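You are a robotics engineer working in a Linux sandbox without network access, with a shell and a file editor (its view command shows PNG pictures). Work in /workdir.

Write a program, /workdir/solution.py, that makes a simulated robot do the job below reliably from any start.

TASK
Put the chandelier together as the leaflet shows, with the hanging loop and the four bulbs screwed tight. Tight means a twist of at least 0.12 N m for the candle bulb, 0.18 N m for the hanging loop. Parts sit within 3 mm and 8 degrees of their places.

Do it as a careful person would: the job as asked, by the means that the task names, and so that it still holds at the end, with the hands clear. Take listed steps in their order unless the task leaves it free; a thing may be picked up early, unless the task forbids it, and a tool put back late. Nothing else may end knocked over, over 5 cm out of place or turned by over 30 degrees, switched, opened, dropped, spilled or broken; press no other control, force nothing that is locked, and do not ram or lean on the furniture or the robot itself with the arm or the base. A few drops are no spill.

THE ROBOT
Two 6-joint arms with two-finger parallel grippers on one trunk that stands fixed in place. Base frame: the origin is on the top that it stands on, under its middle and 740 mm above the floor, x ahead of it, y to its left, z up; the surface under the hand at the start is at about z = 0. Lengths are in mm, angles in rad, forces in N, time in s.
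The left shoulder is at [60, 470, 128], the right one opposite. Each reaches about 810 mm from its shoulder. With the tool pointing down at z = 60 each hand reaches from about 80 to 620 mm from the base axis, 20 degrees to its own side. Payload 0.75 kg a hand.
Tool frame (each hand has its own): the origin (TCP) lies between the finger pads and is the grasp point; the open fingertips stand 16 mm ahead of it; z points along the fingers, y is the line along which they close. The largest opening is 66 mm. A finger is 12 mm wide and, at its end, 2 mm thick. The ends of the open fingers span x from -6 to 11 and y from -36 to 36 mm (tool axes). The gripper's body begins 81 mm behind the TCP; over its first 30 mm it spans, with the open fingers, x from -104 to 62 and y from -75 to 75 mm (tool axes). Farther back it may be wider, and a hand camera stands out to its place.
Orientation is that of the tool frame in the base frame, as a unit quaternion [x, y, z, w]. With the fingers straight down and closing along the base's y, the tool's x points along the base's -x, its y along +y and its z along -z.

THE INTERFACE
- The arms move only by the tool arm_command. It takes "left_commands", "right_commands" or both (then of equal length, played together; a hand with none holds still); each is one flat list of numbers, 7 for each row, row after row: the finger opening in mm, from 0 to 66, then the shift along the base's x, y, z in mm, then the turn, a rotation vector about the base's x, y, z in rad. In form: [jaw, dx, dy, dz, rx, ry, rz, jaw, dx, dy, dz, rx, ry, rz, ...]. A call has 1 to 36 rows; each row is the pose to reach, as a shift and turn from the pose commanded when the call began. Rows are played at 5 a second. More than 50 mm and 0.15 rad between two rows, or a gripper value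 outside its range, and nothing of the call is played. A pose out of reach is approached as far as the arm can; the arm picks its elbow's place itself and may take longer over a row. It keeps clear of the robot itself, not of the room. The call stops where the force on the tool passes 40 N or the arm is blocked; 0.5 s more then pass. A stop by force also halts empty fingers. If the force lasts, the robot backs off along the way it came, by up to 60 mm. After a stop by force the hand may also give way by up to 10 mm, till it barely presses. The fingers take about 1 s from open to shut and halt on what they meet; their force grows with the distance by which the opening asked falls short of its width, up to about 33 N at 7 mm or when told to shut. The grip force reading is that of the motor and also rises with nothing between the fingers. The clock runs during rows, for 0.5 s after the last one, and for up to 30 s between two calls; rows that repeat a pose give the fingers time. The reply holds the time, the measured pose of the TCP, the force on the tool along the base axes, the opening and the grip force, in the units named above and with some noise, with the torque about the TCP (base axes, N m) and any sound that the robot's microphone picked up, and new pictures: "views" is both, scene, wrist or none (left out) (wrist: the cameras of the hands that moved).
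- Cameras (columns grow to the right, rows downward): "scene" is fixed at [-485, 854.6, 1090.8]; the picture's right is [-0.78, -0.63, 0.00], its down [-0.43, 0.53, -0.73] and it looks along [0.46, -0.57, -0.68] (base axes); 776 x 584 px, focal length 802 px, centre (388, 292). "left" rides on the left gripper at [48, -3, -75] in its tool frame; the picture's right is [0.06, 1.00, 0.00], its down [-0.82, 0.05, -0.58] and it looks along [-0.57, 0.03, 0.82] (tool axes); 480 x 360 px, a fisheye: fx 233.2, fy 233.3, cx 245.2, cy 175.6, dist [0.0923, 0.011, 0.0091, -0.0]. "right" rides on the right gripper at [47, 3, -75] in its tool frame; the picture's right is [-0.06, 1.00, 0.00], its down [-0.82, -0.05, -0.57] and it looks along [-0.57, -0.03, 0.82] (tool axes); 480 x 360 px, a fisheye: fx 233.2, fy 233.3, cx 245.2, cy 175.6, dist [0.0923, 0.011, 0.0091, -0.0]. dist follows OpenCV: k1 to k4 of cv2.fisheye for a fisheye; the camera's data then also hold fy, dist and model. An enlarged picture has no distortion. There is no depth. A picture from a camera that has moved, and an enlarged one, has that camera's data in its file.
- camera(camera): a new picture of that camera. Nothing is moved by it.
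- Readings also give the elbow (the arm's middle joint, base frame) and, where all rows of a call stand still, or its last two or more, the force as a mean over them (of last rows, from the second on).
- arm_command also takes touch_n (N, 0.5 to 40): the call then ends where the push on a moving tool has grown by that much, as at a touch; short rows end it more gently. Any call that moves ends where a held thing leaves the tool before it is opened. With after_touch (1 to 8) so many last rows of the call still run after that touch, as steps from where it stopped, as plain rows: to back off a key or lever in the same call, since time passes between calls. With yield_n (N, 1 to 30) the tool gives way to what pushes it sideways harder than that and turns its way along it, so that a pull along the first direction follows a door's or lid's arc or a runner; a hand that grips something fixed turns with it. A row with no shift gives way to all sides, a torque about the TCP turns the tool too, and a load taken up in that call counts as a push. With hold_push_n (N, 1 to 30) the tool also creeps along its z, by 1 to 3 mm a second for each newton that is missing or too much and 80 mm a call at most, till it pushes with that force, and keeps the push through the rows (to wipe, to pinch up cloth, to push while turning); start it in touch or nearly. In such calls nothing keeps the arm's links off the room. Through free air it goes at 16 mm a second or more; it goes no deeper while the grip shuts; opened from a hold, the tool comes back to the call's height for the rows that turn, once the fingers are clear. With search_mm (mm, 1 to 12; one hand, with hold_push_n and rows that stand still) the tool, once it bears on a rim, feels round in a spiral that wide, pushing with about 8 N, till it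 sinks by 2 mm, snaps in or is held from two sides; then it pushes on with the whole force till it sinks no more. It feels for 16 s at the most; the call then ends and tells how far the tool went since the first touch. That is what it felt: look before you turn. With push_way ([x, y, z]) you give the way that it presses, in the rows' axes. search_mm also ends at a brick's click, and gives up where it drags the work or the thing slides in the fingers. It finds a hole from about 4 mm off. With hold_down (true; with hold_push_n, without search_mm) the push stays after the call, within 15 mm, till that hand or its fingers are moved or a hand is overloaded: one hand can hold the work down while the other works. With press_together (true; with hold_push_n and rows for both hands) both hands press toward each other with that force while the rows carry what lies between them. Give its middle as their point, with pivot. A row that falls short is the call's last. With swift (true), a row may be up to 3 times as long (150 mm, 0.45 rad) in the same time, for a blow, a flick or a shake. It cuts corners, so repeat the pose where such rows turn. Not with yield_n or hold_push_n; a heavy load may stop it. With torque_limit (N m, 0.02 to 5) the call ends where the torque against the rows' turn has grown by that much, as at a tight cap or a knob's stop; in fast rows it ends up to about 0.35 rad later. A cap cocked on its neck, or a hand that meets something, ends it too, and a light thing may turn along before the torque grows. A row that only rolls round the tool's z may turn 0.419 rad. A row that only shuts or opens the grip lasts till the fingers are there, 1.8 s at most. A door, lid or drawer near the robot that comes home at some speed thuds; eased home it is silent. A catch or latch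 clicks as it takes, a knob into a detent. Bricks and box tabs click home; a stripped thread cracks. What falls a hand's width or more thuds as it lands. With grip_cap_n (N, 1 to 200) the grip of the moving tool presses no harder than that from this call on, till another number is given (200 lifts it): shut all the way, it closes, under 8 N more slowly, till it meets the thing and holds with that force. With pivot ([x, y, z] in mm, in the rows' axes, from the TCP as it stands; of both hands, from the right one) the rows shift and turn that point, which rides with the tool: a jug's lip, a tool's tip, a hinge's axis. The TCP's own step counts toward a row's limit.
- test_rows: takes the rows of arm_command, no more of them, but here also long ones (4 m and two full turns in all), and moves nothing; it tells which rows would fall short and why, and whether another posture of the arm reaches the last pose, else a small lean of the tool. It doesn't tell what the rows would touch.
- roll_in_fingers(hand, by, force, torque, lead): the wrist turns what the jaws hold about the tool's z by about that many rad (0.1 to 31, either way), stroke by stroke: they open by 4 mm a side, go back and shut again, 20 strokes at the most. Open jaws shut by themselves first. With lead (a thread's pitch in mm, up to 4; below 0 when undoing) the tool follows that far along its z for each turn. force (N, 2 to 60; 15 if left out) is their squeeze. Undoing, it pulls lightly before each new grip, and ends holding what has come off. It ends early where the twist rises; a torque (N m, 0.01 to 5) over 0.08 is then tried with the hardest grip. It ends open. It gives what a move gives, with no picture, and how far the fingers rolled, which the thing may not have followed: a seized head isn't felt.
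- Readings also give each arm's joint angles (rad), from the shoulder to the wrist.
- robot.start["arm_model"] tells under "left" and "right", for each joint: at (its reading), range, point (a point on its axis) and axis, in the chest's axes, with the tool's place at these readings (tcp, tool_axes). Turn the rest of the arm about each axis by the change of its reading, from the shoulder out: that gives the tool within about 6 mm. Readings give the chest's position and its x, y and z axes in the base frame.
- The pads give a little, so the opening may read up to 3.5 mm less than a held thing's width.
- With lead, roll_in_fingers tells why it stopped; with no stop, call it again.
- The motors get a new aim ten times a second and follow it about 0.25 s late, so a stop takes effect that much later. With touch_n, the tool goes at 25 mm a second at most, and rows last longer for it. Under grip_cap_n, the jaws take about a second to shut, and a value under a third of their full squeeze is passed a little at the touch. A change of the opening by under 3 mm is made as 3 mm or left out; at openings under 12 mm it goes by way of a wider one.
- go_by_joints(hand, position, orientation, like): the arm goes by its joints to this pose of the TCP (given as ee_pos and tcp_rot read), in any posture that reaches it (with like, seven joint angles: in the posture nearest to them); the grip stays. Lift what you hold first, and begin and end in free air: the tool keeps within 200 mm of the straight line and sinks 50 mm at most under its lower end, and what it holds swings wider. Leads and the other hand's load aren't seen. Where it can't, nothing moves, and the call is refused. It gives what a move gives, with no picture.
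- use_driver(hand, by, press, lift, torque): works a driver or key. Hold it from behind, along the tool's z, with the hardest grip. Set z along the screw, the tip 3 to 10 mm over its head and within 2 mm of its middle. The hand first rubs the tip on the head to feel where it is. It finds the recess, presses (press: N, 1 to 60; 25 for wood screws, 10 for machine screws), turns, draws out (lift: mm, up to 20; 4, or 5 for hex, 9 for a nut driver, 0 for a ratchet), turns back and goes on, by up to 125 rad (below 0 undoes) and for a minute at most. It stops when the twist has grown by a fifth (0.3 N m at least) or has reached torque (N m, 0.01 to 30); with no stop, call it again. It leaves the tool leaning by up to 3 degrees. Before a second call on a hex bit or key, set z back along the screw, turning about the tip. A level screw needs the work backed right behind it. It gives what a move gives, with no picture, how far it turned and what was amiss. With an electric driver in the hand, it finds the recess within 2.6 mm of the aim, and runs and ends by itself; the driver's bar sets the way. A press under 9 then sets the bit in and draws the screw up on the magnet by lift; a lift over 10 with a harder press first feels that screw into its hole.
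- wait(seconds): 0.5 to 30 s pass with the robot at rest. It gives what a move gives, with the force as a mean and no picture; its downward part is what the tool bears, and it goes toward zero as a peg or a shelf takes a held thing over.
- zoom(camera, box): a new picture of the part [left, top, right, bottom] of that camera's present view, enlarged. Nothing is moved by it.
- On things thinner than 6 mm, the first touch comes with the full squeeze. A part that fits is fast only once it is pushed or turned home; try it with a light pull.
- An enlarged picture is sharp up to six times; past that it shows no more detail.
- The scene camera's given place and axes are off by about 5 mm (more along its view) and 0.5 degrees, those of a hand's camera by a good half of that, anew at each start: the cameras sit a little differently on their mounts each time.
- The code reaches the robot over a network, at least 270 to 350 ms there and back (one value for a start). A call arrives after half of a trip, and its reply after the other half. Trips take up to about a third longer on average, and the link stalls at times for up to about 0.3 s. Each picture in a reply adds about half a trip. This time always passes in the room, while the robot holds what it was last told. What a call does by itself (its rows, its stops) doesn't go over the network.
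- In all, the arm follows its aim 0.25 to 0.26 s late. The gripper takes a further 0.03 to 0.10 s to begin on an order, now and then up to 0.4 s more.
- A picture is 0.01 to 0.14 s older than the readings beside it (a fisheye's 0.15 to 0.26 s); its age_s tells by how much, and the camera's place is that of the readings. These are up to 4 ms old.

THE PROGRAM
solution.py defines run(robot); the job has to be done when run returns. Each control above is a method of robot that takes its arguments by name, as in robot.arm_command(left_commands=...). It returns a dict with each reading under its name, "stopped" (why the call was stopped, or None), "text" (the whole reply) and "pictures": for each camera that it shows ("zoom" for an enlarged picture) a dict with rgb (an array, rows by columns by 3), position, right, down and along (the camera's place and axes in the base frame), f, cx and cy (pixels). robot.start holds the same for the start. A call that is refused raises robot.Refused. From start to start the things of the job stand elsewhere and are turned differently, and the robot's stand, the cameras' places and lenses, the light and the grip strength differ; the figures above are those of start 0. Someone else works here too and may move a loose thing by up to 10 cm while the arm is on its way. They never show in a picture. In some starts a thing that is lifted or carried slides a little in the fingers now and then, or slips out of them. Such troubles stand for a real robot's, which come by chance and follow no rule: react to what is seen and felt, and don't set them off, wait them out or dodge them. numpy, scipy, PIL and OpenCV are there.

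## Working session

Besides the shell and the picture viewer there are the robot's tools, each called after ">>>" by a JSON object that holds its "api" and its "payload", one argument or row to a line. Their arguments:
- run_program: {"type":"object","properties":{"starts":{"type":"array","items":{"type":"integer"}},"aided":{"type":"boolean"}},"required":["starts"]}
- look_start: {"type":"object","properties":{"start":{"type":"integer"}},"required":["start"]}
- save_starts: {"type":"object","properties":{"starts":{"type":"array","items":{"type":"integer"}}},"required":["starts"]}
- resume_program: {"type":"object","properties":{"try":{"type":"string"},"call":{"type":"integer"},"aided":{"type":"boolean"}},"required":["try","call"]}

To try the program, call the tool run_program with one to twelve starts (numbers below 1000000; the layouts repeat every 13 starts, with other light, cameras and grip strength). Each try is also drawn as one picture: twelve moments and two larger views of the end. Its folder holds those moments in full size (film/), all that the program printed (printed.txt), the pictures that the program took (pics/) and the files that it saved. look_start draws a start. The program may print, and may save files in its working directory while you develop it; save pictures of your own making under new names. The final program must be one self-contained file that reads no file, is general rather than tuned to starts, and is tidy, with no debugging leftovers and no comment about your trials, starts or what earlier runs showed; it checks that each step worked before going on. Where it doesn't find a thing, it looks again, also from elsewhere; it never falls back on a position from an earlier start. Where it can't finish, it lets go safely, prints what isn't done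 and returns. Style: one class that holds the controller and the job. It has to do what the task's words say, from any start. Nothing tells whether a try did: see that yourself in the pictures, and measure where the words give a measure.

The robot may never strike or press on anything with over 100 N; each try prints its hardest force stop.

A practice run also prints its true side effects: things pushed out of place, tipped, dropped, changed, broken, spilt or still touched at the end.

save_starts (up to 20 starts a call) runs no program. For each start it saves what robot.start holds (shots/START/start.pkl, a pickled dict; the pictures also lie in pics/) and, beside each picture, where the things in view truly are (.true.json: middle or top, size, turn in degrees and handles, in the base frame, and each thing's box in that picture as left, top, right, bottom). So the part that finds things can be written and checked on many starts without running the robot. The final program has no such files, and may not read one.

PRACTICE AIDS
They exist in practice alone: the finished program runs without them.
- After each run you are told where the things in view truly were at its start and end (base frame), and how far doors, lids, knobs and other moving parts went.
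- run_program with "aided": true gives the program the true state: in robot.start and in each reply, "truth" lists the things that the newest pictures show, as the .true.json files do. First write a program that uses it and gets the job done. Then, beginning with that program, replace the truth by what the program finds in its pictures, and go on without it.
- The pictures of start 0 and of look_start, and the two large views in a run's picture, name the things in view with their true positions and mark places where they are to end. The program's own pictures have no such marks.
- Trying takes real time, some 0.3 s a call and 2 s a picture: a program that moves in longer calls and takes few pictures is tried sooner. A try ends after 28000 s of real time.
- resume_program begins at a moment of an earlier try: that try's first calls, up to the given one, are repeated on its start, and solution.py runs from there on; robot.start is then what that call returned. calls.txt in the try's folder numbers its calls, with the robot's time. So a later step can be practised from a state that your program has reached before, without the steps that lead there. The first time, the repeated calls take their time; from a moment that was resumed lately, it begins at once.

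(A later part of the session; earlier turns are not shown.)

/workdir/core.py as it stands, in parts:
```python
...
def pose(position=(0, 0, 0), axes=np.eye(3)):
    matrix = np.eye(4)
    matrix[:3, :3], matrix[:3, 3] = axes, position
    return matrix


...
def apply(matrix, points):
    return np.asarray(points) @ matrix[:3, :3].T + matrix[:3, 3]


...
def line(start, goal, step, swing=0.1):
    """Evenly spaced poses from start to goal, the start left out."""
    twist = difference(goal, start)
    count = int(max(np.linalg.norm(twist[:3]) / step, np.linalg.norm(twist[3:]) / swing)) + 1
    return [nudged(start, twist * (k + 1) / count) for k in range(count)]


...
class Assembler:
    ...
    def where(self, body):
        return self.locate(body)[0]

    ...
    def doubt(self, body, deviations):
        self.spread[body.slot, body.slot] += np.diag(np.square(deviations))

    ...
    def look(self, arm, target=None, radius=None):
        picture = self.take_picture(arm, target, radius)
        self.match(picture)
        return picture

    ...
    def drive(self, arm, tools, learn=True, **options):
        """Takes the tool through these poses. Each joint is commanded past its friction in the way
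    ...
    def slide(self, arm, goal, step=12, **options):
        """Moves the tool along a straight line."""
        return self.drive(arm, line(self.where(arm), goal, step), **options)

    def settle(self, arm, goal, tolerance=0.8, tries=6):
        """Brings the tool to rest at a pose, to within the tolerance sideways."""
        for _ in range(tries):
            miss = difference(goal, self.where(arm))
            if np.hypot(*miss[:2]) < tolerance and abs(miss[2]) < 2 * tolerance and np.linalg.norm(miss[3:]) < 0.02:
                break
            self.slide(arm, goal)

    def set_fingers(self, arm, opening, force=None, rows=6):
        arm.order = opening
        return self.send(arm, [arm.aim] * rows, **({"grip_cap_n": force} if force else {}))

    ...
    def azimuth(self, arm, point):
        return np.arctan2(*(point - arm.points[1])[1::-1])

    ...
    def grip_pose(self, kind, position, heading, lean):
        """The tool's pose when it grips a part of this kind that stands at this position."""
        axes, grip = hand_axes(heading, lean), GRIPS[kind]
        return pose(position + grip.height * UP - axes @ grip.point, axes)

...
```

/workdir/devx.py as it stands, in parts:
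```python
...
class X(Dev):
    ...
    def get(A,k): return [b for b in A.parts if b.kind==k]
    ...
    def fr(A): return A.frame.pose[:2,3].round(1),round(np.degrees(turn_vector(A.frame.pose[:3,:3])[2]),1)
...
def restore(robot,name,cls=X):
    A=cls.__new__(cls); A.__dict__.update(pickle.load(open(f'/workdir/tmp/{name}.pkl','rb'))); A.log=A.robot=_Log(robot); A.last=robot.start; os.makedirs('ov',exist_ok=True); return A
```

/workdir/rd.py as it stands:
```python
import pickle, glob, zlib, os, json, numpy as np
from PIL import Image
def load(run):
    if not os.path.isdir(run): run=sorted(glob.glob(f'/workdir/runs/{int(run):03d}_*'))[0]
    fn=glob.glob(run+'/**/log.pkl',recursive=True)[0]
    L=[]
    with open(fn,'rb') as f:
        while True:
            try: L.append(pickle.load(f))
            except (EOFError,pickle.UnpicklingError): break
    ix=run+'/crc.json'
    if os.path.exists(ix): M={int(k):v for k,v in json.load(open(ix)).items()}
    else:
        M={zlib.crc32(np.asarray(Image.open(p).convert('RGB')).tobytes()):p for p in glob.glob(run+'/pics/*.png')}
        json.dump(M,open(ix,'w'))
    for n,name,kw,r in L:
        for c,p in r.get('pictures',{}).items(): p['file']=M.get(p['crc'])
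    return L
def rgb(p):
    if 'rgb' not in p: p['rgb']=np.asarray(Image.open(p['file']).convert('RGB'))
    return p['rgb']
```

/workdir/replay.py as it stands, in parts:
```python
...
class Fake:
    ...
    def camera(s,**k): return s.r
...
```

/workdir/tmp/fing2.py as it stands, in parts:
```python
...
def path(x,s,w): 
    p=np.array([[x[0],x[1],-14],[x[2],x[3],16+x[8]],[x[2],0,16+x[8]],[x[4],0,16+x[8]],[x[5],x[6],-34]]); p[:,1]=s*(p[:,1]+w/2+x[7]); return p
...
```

View /workdir/tmp/a.png

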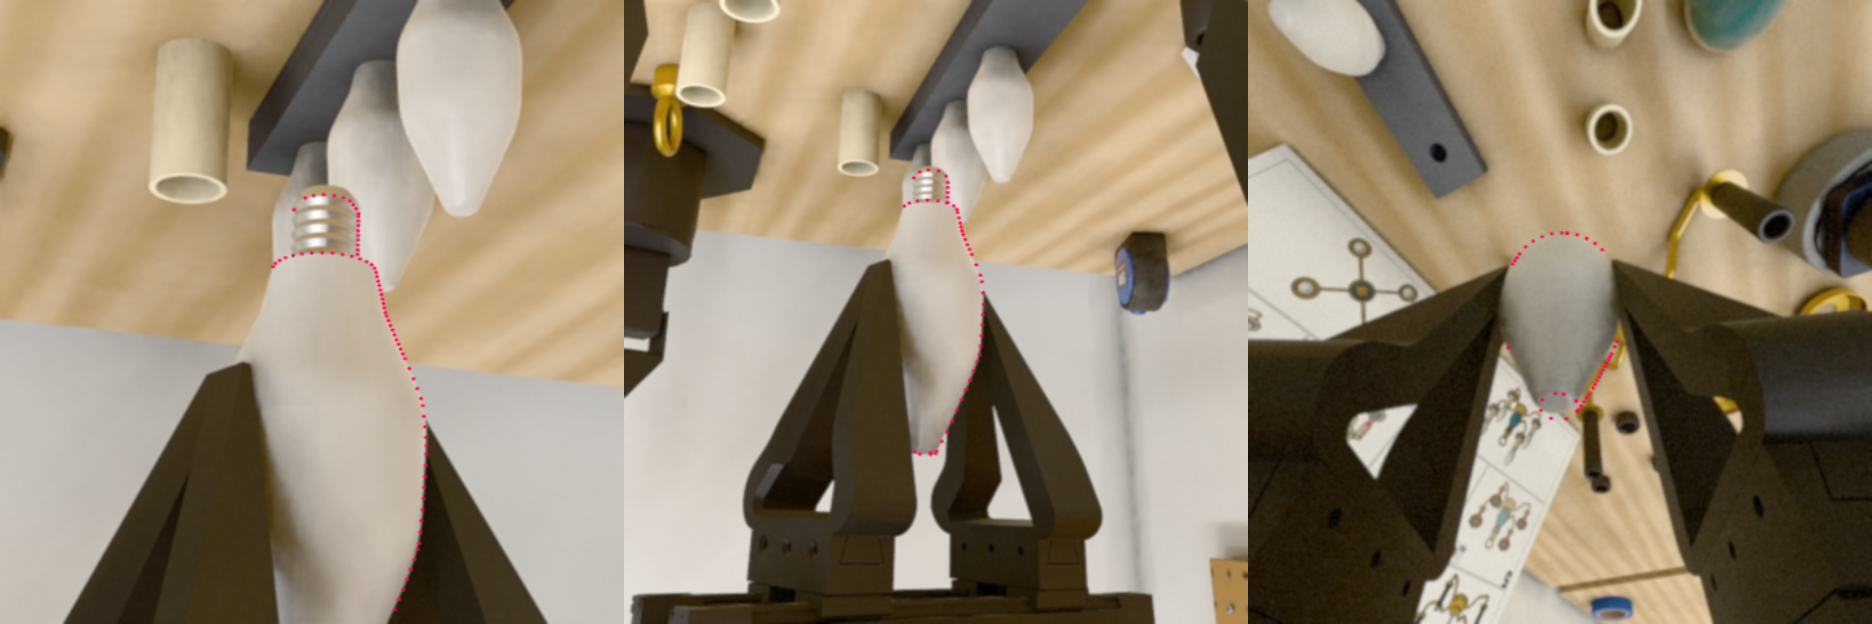

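```bash
cd /workdir && grep -n "stands\|after\|  z\|down" runs/023_start9/printed.txt | cut -c1-200; python - <<'E'
import sys; sys.path.insert(0,'/workdir')
import rd
L=rd.load('runs/023_start9')
for n,name,kw,r in L:
    for t in r.get('truth') or []:
        if t['name']=='candle bulb' and (n in(0,) or t['centre'][2]>60): print(n,t)
E
cat > solution.py <<'E'
import sys; sys.path.insert(0,'/workdir')
from devx import *
def run(robot):
    A=restore(robot,'bulbin'); L,R=A.arms; a=R; A.verbose=False; A.quiet=True
    b=[b for b in A.get('bulb') if b.parent is A.frame][0]; xy=POSTS[2][:2,3]
    def G(z,h): return A.grip_pose('bulb',apply(A.frame.pose,np.r_[xy,z]),h,0)
    def tb():
        r=A.robot.camera(camera='right'); return [(t['centre'],t['yaw'],t['tilt'],t['foot_top_z']) for t in r['truth'] if t['name']=='candle bulb' and t['centre'][2]>60]
    h0=A.azimuth(R,G(0,0)[:3,3])+1.2; z=104.5; tot=0
    for stroke in range(10):
        A.set_fingers(a,46,rows=4); A.slide(a,G(z,h0)); A.doubt(A.frame,[1,1,0,0,0,.01]); A.doubt(b,[.2,.2,1,.02,.02,0]); A.look(a,G(z-20,0)[:3,3],100); A.settle(a,G(z,h0),1)
        print('stroke',stroke,tb(),'est',b.pose[2,3].round(1),b.pose[:2,2].round(3),A.fr(),'q6',a.joints[5].round(2))
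        A.set_fingers(a,0,25,8); out=[]; stop=False
        for k in range(1,7):
            r=A.drive(a,line(A.where(a),G(z-1.5,h0-k*np.pi/6),5,.14),learn=False,torque_limit=.5); tot+=np.pi/6
            out.append((r['right_moment'][2],round(A.where(a)[2,3],1)))
            if r['stopped'] or r['right_moment'][2]>.8: stop=True; break
        print('   ',[(float(m),float(zz)) for m,zz in out],r['right_gripper_width'],[l for l in r['text'].split('\n') if 'ound' in l]); z=max(z-.7,99)
        if stop: break
    A.set_fingers(a,46,rows=4); print(tb(),np.degrees(tot))
E
```

```text
15:down 108.0 r tcp [ 96.2 -60.7 162.3] err [-1.  -1.   0.6] [-0.   0.1  0. ] F [-0.2, -6.3, -3.4] M [0.05, -0.04, 0.0] w 33.1 12.9 t 111.0 call 36
16:  z 108.89280657687391
17:down 103.0 r tcp [ 97.1 -59.3 158.2] err [-0.1  0.4  1.5] [ 0.2  0.1 -0. ] F [1.1, -2.0, -0.5] M [0.05, 0.04, 0.03] w 33.1 13.2 t 112.9 call 37
18:  z 104.72453979667641
19:down 98.0 r tcp [ 96.4 -59.5 158. ] err [-0.7  0.3  6.3] [0.5 0.  0.1] F [0.0, 2.2, 5.7] M [-0.02, 0.1, 0.04] w 33.1 13.1 t 114.9 call 38
20:  z 104.53126166279608
21:stands [ -0.22   1.29 102.64] [-0.    0.01  1.  ] 0.6195652173913043
24:after [-88.51 -88.88 103.11] [-0.   -0.01  1.  ] 0.8131313131313131 (array([183.9,  30.2]), np.float64(-2.1))
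0 {'name': 'candle bulb', 'centre': [270.0, -166.0, 50.0], 'size': [35.0, 35.0, 88.0], 'yaw': -90.0, 'tilt': 0, 'foot_top_z': [6.0, 94.0]}
0 {'name': 'candle bulb', 'centre': [270.0, -232.0, 50.0], 'size': [35.0, 35.0, 88.0], 'yaw': -90.0, 'tilt': 0, 'foot_top_z': [6.0, 94.0]}
24 {'name': 'candle bulb', 'centre': [270.0, -167.0, 72.0], 'size': [35.0, 35.0, 88.0], 'yaw': -90.0, 'tilt': 1, 'foot_top_z': [28.0, 116.0]}
25 {'name': 'candle bulb', 'centre': [195.0, -109.0, 191.0], 'size': [35.0, 35.0, 88.0], 'yaw': -111.0, 'tilt': 1, 'foot_top_z': [147.0, 236.0]}
26 {'name': 'candle bulb', 'centre': [195.0, -109.0, 191.0], 'size': [35.0, 35.0, 88.0], 'yaw': -111.0, 'tilt': 1, 'foot_top_z': [147.0, 236.0]}
27 {'name': 'candle bulb', 'centre': [195.0, -109.0, 192.0], 'size': [35.0, 35.0, 88.0], 'yaw': -111.0, 'tilt': 1, 'foot_top_z': [148.0, 236.0]}
28 {'name': 'candle bulb', 'centre': [195.0, -108.0, 192.0], 'size': [35.0, 35.0, 88.0], 'yaw': -111.0, 'tilt': 1, 'foot_top_z': [148.0, 236.0]}
29 {'name': 'candle bulb', 'centre': [195.0, -108.0, 192.0], 'size': [35.0, 35.0, 88.0], 'yaw': -111.0, 'tilt': 1, 'foot_top_z': [148.0, 237.0]}
30 {'name': 'candle bulb', 'centre': [195.0, -108.0, 193.0], 'size': [35.0, 35.0, 88.0], 'yaw': -111.0, 'tilt': 1, 'foot_top_z': [148.0, 237.0]}
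31 {'name': 'candle bulb', 'centre': [95.0, -59.0, 169.0], 'size': [35.0, 35.0, 88.0], 'yaw': -112.0, 'tilt': 2, 'foot_top_z': [124.0, 214.0]}
32 {'name': 'candle bulb', 'centre': [95.0, -59.0, 169.0], 'size': [35.0, 35.0, 88.0], 'yaw': -112.0, 'tilt': 2, 'foot_top_z': [125.0, 214.0]}
33 {'name': 'candle bulb', 'centre': [95.0, -59.0, 162.0], 'size': [35.0, 35.0, 88.0], 'yaw': -112.0, 'tilt': 2, 'foot_top_z': [118.0, 207.0]}
34 {'name': 'candle bulb', 'centre': [95.0, -60.0, 162.0], 'size': [35.0, 35.0, 88.0], 'yaw': -112.0, 'tilt': 2, 'foot_top_z': [118.0, 207.0]}
35 {'name': 'candle bulb', 'centre': [95.0, -60.0, 162.0], 'size': [35.0, 35.0, 88.0], 'yaw': -112.0, 'tilt': 2, 'foot_top_z': [118.0, 207.0]}
36 {'name': 'candle bulb', 'centre': [95.0, -61.0, 154.0], 'size': [35.0, 35.0, 88.0], 'yaw': -112.0, 'tilt': 2, 'foot_top_z': [109.0, 199.0]}
37 {'name': 'candle bulb', 'centre': [96.0, -59.0, 150.0], 'size': [35.0, 35.0, 88.0], 'yaw': -112.0, 'tilt': 0, 'foot_top_z': [106.0, 194.0]}
38 {'name': 'candle bulb', 'centre': [95.0, -59.0, 149.0], 'size': [35.0, 35.0, 88.0], 'yaw': -112.0, 'tilt': 0, 'foot_top_z': [105.0, 193.0]}
39 {'name': 'candle bulb', 'centre': [96.0, -59.0, 150.0], 'size': [35.0, 35.0, 88.0], 'yaw': -112.0, 'tilt': 0, 'foot_top_z': [106.0, 194.0]}
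40 {'name': 'candle bulb', 'centre': [96.0, -59.0, 150.0], 'size': [35.0, 35.0, 88.0], 'yaw': -112.0, 'tilt': 0, 'foot_top_z': [106.0, 194.0]}
41 {'name': 'candle bulb', 'centre': [92.0, -54.0, 148.0], 'size': [35.0, 35.0, 88.0], 'yaw': -88.0, 'tilt': 0, 'foot_top_z': [104.0, 192.0]}
42 {'name': 'candle bulb', 'centre': [92.0, -54.0, 148.0], 'size': [35.0, 35.0, 88.0], 'yaw': -88.0, 'tilt': 0, 'foot_top_z': [104.0, 192.0]}
```

>>> {"api": "resume_program", "payload": {
  "try": "023_start9",
  "call": 40,
  "aided": true
}}

```text
start 9: the program ran to its end; ended at 201 s after 42 calls; force stops 0; side effects: none; picture: runs/025_start9/film.png
truly, at the start (base frame, mm): drip dish middle [10.0, 116.0, 9.0], turned -95.0 degrees; candle collar middle [250.0, 192.0, 8.0], turned -120.0 degrees; candle sleeve middle [133.0, -180.0, 25.0], turned -72.0 degrees; drip dish middle [45.0, 327.0, 9.0], turned -71.0 degrees; candle collar middle [232.0, 300.0, 8.0], turned -80.0 degrees; candle sleeve middle [155.0, -129.0, 25.0], turned -120.0 degrees; drip dish middle [123.0, 192.0, 9.0], turned -105.0 degrees; candle collar middle [337.0, 317.0, 8.0], turned -98.0 degrees; candle sleeve middle [116.0, -274.0, 25.0], turned -107.0 degrees; drip dish middle [152.0, 304.0, 9.0], turned -83.0 degrees; candle collar middle [184.0, 447.0, 8.0], turned -100.0 degrees; candle sleeve middle [217.0, -344.0, 25.0], turned -106.0 degrees; center vase middle [64.0, -161.0, 34.0], turned -111.0 degrees; neck bead middle [42.0, -281.0, 14.0], turned -113.0 degrees; candle bulb middle [270.0, -166.0, 50.0], turned -90.0 degrees; candle bulb middle [270.0, -232.0, 50.0], turned -90.0 degrees
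truly, at the end (base frame, mm): drip dish middle [10.0, 116.0, 9.0], turned -95.0 degrees; candle collar middle [250.0, 192.0, 8.0], turned -120.0 degrees; candle sleeve middle [133.0, -180.0, 25.0], turned -72.0 degrees; drip dish middle [45.0, 327.0, 9.0], turned -71.0 degrees; candle collar middle [232.0, 300.0, 8.0], turned -80.0 degrees; candle sleeve middle [155.0, -129.0, 25.0], turned -120.0 degrees; drip dish middle [123.0, 192.0, 9.0], turned -105.0 degrees; candle collar middle [337.0, 317.0, 8.0], turned -98.0 degrees; candle sleeve middle [116.0, -274.0, 25.0], turned -107.0 degrees; drip dish middle [152.0, 304.0, 9.0], turned -83.0 degrees; candle collar middle [184.0, 447.0, 8.0], turned -100.0 degrees; candle sleeve middle [217.0, -344.0, 25.0], turned -106.0 degrees; center vase middle [64.0, -161.0, 34.0], turned -111.0 degrees; neck bead middle [42.0, -281.0, 14.0], turned -113.0 degrees; candle bulb middle [97.0, -61.0, 147.0], turned -115.0 degrees; candle bulb middle [270.0, -232.0, 50.0], turned -90.0 degrees
stroke 0 [([96.0, -59.0, 150.0], -112.0, 0, [106.0, 194.0])] est 105.2 [-0.02  0.  ] (array([184.8,  29.1]), np.float64(-0.0)) q6 -1.24
    [(-0.03, 153.9), (0.03, 153.8), (0.07, 153.5), (0.05, 153.4), (0.04, 153.4), (0.14, 153.0)] 32.0 []
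stroke 1 [([93.0, -56.0, 149.0], 69.0, 0, [105.0, 193.0])] est 105.0 [-0.01  0.  ] (array([185.2,  28.5]), np.float64(-2.3)) q6 -1.24
    [(0.07, 153.7), (0.07, 153.6), (0.03, 152.9), (0.11, 152.6), (0.03, 152.3), (0.01, 152.5)] 32.0 []
stroke 2 [([91.0, -54.0, 147.0], -111.0, 0, [103.0, 191.0])] est 105.0 [-0.    0.01] (array([185.1,  28.1]), np.float64(-3.3)) q6 3.04
    [(0.35, 149.2)] 31.2 []
[([97.0, -61.0, 147.0], -115.0, 0, [103.0, 191.0])] 390.00000000000006
```

```bash
cd /workdir && cat > solution.py <<'E'
import sys; sys.path.insert(0,'/workdir')
from devx import *
def run(robot):
    A=restore(robot,'bulbin'); L,R=A.arms; a=R; A.verbose=False; A.quiet=True
    b=[b for b in A.get('bulb') if b.parent is A.frame][0]; xy=POSTS[2][:2,3]; F0=A.frame.pose.copy()
    def G(z,h,F=None): return A.grip_pose('bulb',apply(A.frame.pose if F is None else F,np.r_[xy,z]),h,0)
    def tb():
        r=A.robot.camera(camera='right'); return [(t['centre'],t['yaw'],t['tilt'],t['foot_top_z']) for t in r['truth'] if t['name']=='candle bulb' and t['centre'][2]>60]
    h0=A.azimuth(R,G(0,0)[:3,3])+1.2; z=106; tot=0; h=h0-1.5
    for stroke in range(10):
        A.set_fingers(a,46,rows=4); A.drive(a,[G(z,k) for k in np.linspace(h,h0,24)[1:]]); A.doubt(A.frame,[1,1,0,0,0,.015]); A.doubt(b,[.2,.2,1,.02,.02,0]); A.look(a,G(z-20,0)[:3,3],100); A.settle(a,G(z,h0),1)
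        print('stroke',stroke,tb(),'est',b.pose[2,3].round(1),b.pose[:2,2].round(3),A.fr(),'q6',a.joints[5].round(2))
        A.set_fingers(a,0,25,8); out=[]; stop=False; h=h0
        for k in range(1,13):
            h-=np.pi/12; z-=2.54/24
            r=A.drive(a,line(A.where(a),G(z-1,h,F0),5,.14),learn=False,torque_limit=1.2); tot+=np.pi/12
            out.append(r['right_moment'][2])
            if r['stopped'] or r['right_moment'][2]>.8: stop=True; break
        print('   ',out,round(A.where(a)[2,3],1),r['right_gripper_width'],[l for l in r['text'].split('\n') if 'ound' in l])
        if stop or np.sum(np.array(out)>.3)>5: break
    A.set_fingers(a,46,rows=4); print(tb(),np.degrees(tot))
E
```

```text
(no output)
```

>>> {"api": "resume_program", "payload": {
  "try": "023_start9",
  "call": 40,
  "aided": true
}}

```text
start 9: the program ran to its end; ended at 390 s after 133 calls; force stops 0; side effects: none; picture: runs/026_start9/film.png
truly, at the start (base frame, mm): drip dish middle [10.0, 116.0, 9.0], turned -95.0 degrees; candle collar middle [250.0, 192.0, 8.0], turned -120.0 degrees; candle sleeve middle [133.0, -180.0, 25.0], turned -72.0 degrees; drip dish middle [45.0, 327.0, 9.0], turned -71.0 degrees; candle collar middle [232.0, 300.0, 8.0], turned -80.0 degrees; candle sleeve middle [155.0, -129.0, 25.0], turned -120.0 degrees; drip dish middle [123.0, 192.0, 9.0], turned -105.0 degrees; candle collar middle [337.0, 317.0, 8.0], turned -98.0 degrees; candle sleeve middle [116.0, -274.0, 25.0], turned -107.0 degrees; drip dish middle [152.0, 304.0, 9.0], turned -83.0 degrees; candle collar middle [184.0, 447.0, 8.0], turned -100.0 degrees; candle sleeve middle [217.0, -344.0, 25.0], turned -106.0 degrees; center vase middle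 [64.0, -161.0, 34.0], turned -111.0 degrees; neck bead middle [42.0, -281.0, 14.0], turned -113.0 degrees; candle bulb middle [270.0, -166.0, 50.0], turned -90.0 degrees; candle bulb middle [270.0, -232.0, 50.0], turned -90.0 degrees
truly, at the end (base frame, mm): drip dish middle [10.0, 116.0, 9.0], turned -95.0 degrees; candle collar middle [250.0, 192.0, 8.0], turned -120.0 degrees; candle sleeve middle [133.0, -180.0, 25.0], turned -72.0 degrees; drip dish middle [45.0, 327.0, 9.0], turned -71.0 degrees; candle collar middle [232.0, 300.0, 8.0], turned -80.0 degrees; candle sleeve middle [155.0, -129.0, 25.0], turned -120.0 degrees; drip dish middle [123.0, 192.0, 9.0], turned -105.0 degrees; candle collar middle [337.0, 317.0, 8.0], turned -98.0 degrees; candle sleeve middle [116.0, -274.0, 25.0], turned -107.0 degrees; drip dish middle [152.0, 304.0, 9.0], turned -83.0 degrees; candle collar middle [184.0, 447.0, 8.0], turned -100.0 degrees; candle sleeve middle [217.0, -344.0, 25.0], turned -106.0 degrees; center vase middle [64.0, -161.0, 34.0], turned -111.0 degrees; neck bead middle [42.0, -281.0, 14.0], turned -113.0 degrees; candle bulb middle [110.0, -46.0, 142.0], turned -128.0 degrees; candle bulb middle [270.0, -298.0, 50.0], turned -90.0 degrees
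stroke 0 [([96.0, -59.0, 150.0], -112.0, 0, [106.0, 194.0])] est 103.6 [-0.04  0.02] (array([184.7,  29.2]), np.float64(0.1)) q6 -1.25
    [0.07, 0.05, -0.09, 0.09, -0.04, 0.09, 0.06, 0.06, 0.07, 0.1, 0.03, 0.06] 153.4 32.0 []
stroke 1 [([94.0, -57.0, 149.0], 68.0, 0, [105.0, 193.0])] est 104.3 [-0.02 -0.  ] (array([184.3,  29.2]), np.float64(-1.1)) q6 -1.24
    [0.08, 0.03, 0.0, 0.01, 0.11, 0.1, 0.06, 0.1, 0.06, 0.06, -0.06, -0.03] 153.1 32.4 []
stroke 2 [([93.0, -56.0, 147.0], -111.0, 0, [103.0, 191.0])] est 103.7 [-0.01 -0.  ] (array([184.,  29.]), np.float64(-1.6)) q6 -1.24
    [0.03, -0.02, 0.05, 0.09, -0.06, 0.06, 0.11, 0.01, 0.06, -0.05, -0.05, 0.08] 151.4 32.0 []
stroke 3 [([93.0, -57.0, 146.0], 69.0, 0, [102.0, 190.0])] est 102.2 [-0.01 -0.  ] (array([184.,  29.]), np.float64(-1.3)) q6 -1.24
    [0.04, 0.05, 0.01, 0.0, -0.12, 0.06, 0.04, -0.02, 0.03, 0.07, 0.05, 0.07] 150.8 32.4 []
stroke 4 [([92.0, -56.0, 145.0], -110.0, 0, [101.0, 189.0])] est 101.3 [-0.01 -0.  ] (array([184.,  29.]), np.float64(-2.1)) q6 -1.23
    [-0.05, -0.03, -0.01, 0.0, -0.02, -0.05, 0.06, -0.04, -0.08, -0.02, 0.1, -0.02] 149.1 32.0 []
stroke 5 [([93.0, -57.0, 144.0], 69.0, 0, [100.0, 188.0])] est 100.5 [-0. -0.] (array([183.9,  28.8]), np.float64(-1.6)) q6 -1.24
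    [0.1, 0.07, 0.06, 0.04, 0.07, 0.09, -0.1, 0.14, 0.09, -0.01, 0.17, 0.11] 149.1 32.8 []
stroke 6 [([91.0, -55.0, 142.0], -112.0, 0, [98.0, 186.0])] est 101.2 [ 0.03 -0.01] (array([184.5,  28.7]), np.float64(-2.9)) q6 -1.23
  STOPPED stopped in row 5 (right hand): the held thing left the tool; the commanded pose is now the measured one
    [0.29, 0.45, 0.44, 0.61, 0.57, 0.52, 0.08, 0.17, -0.06] 146.8 0.0 []
[([110.0, -46.0, 142.0], -128.0, 0, [98.0, 186.0])] 1215.000000000001
```

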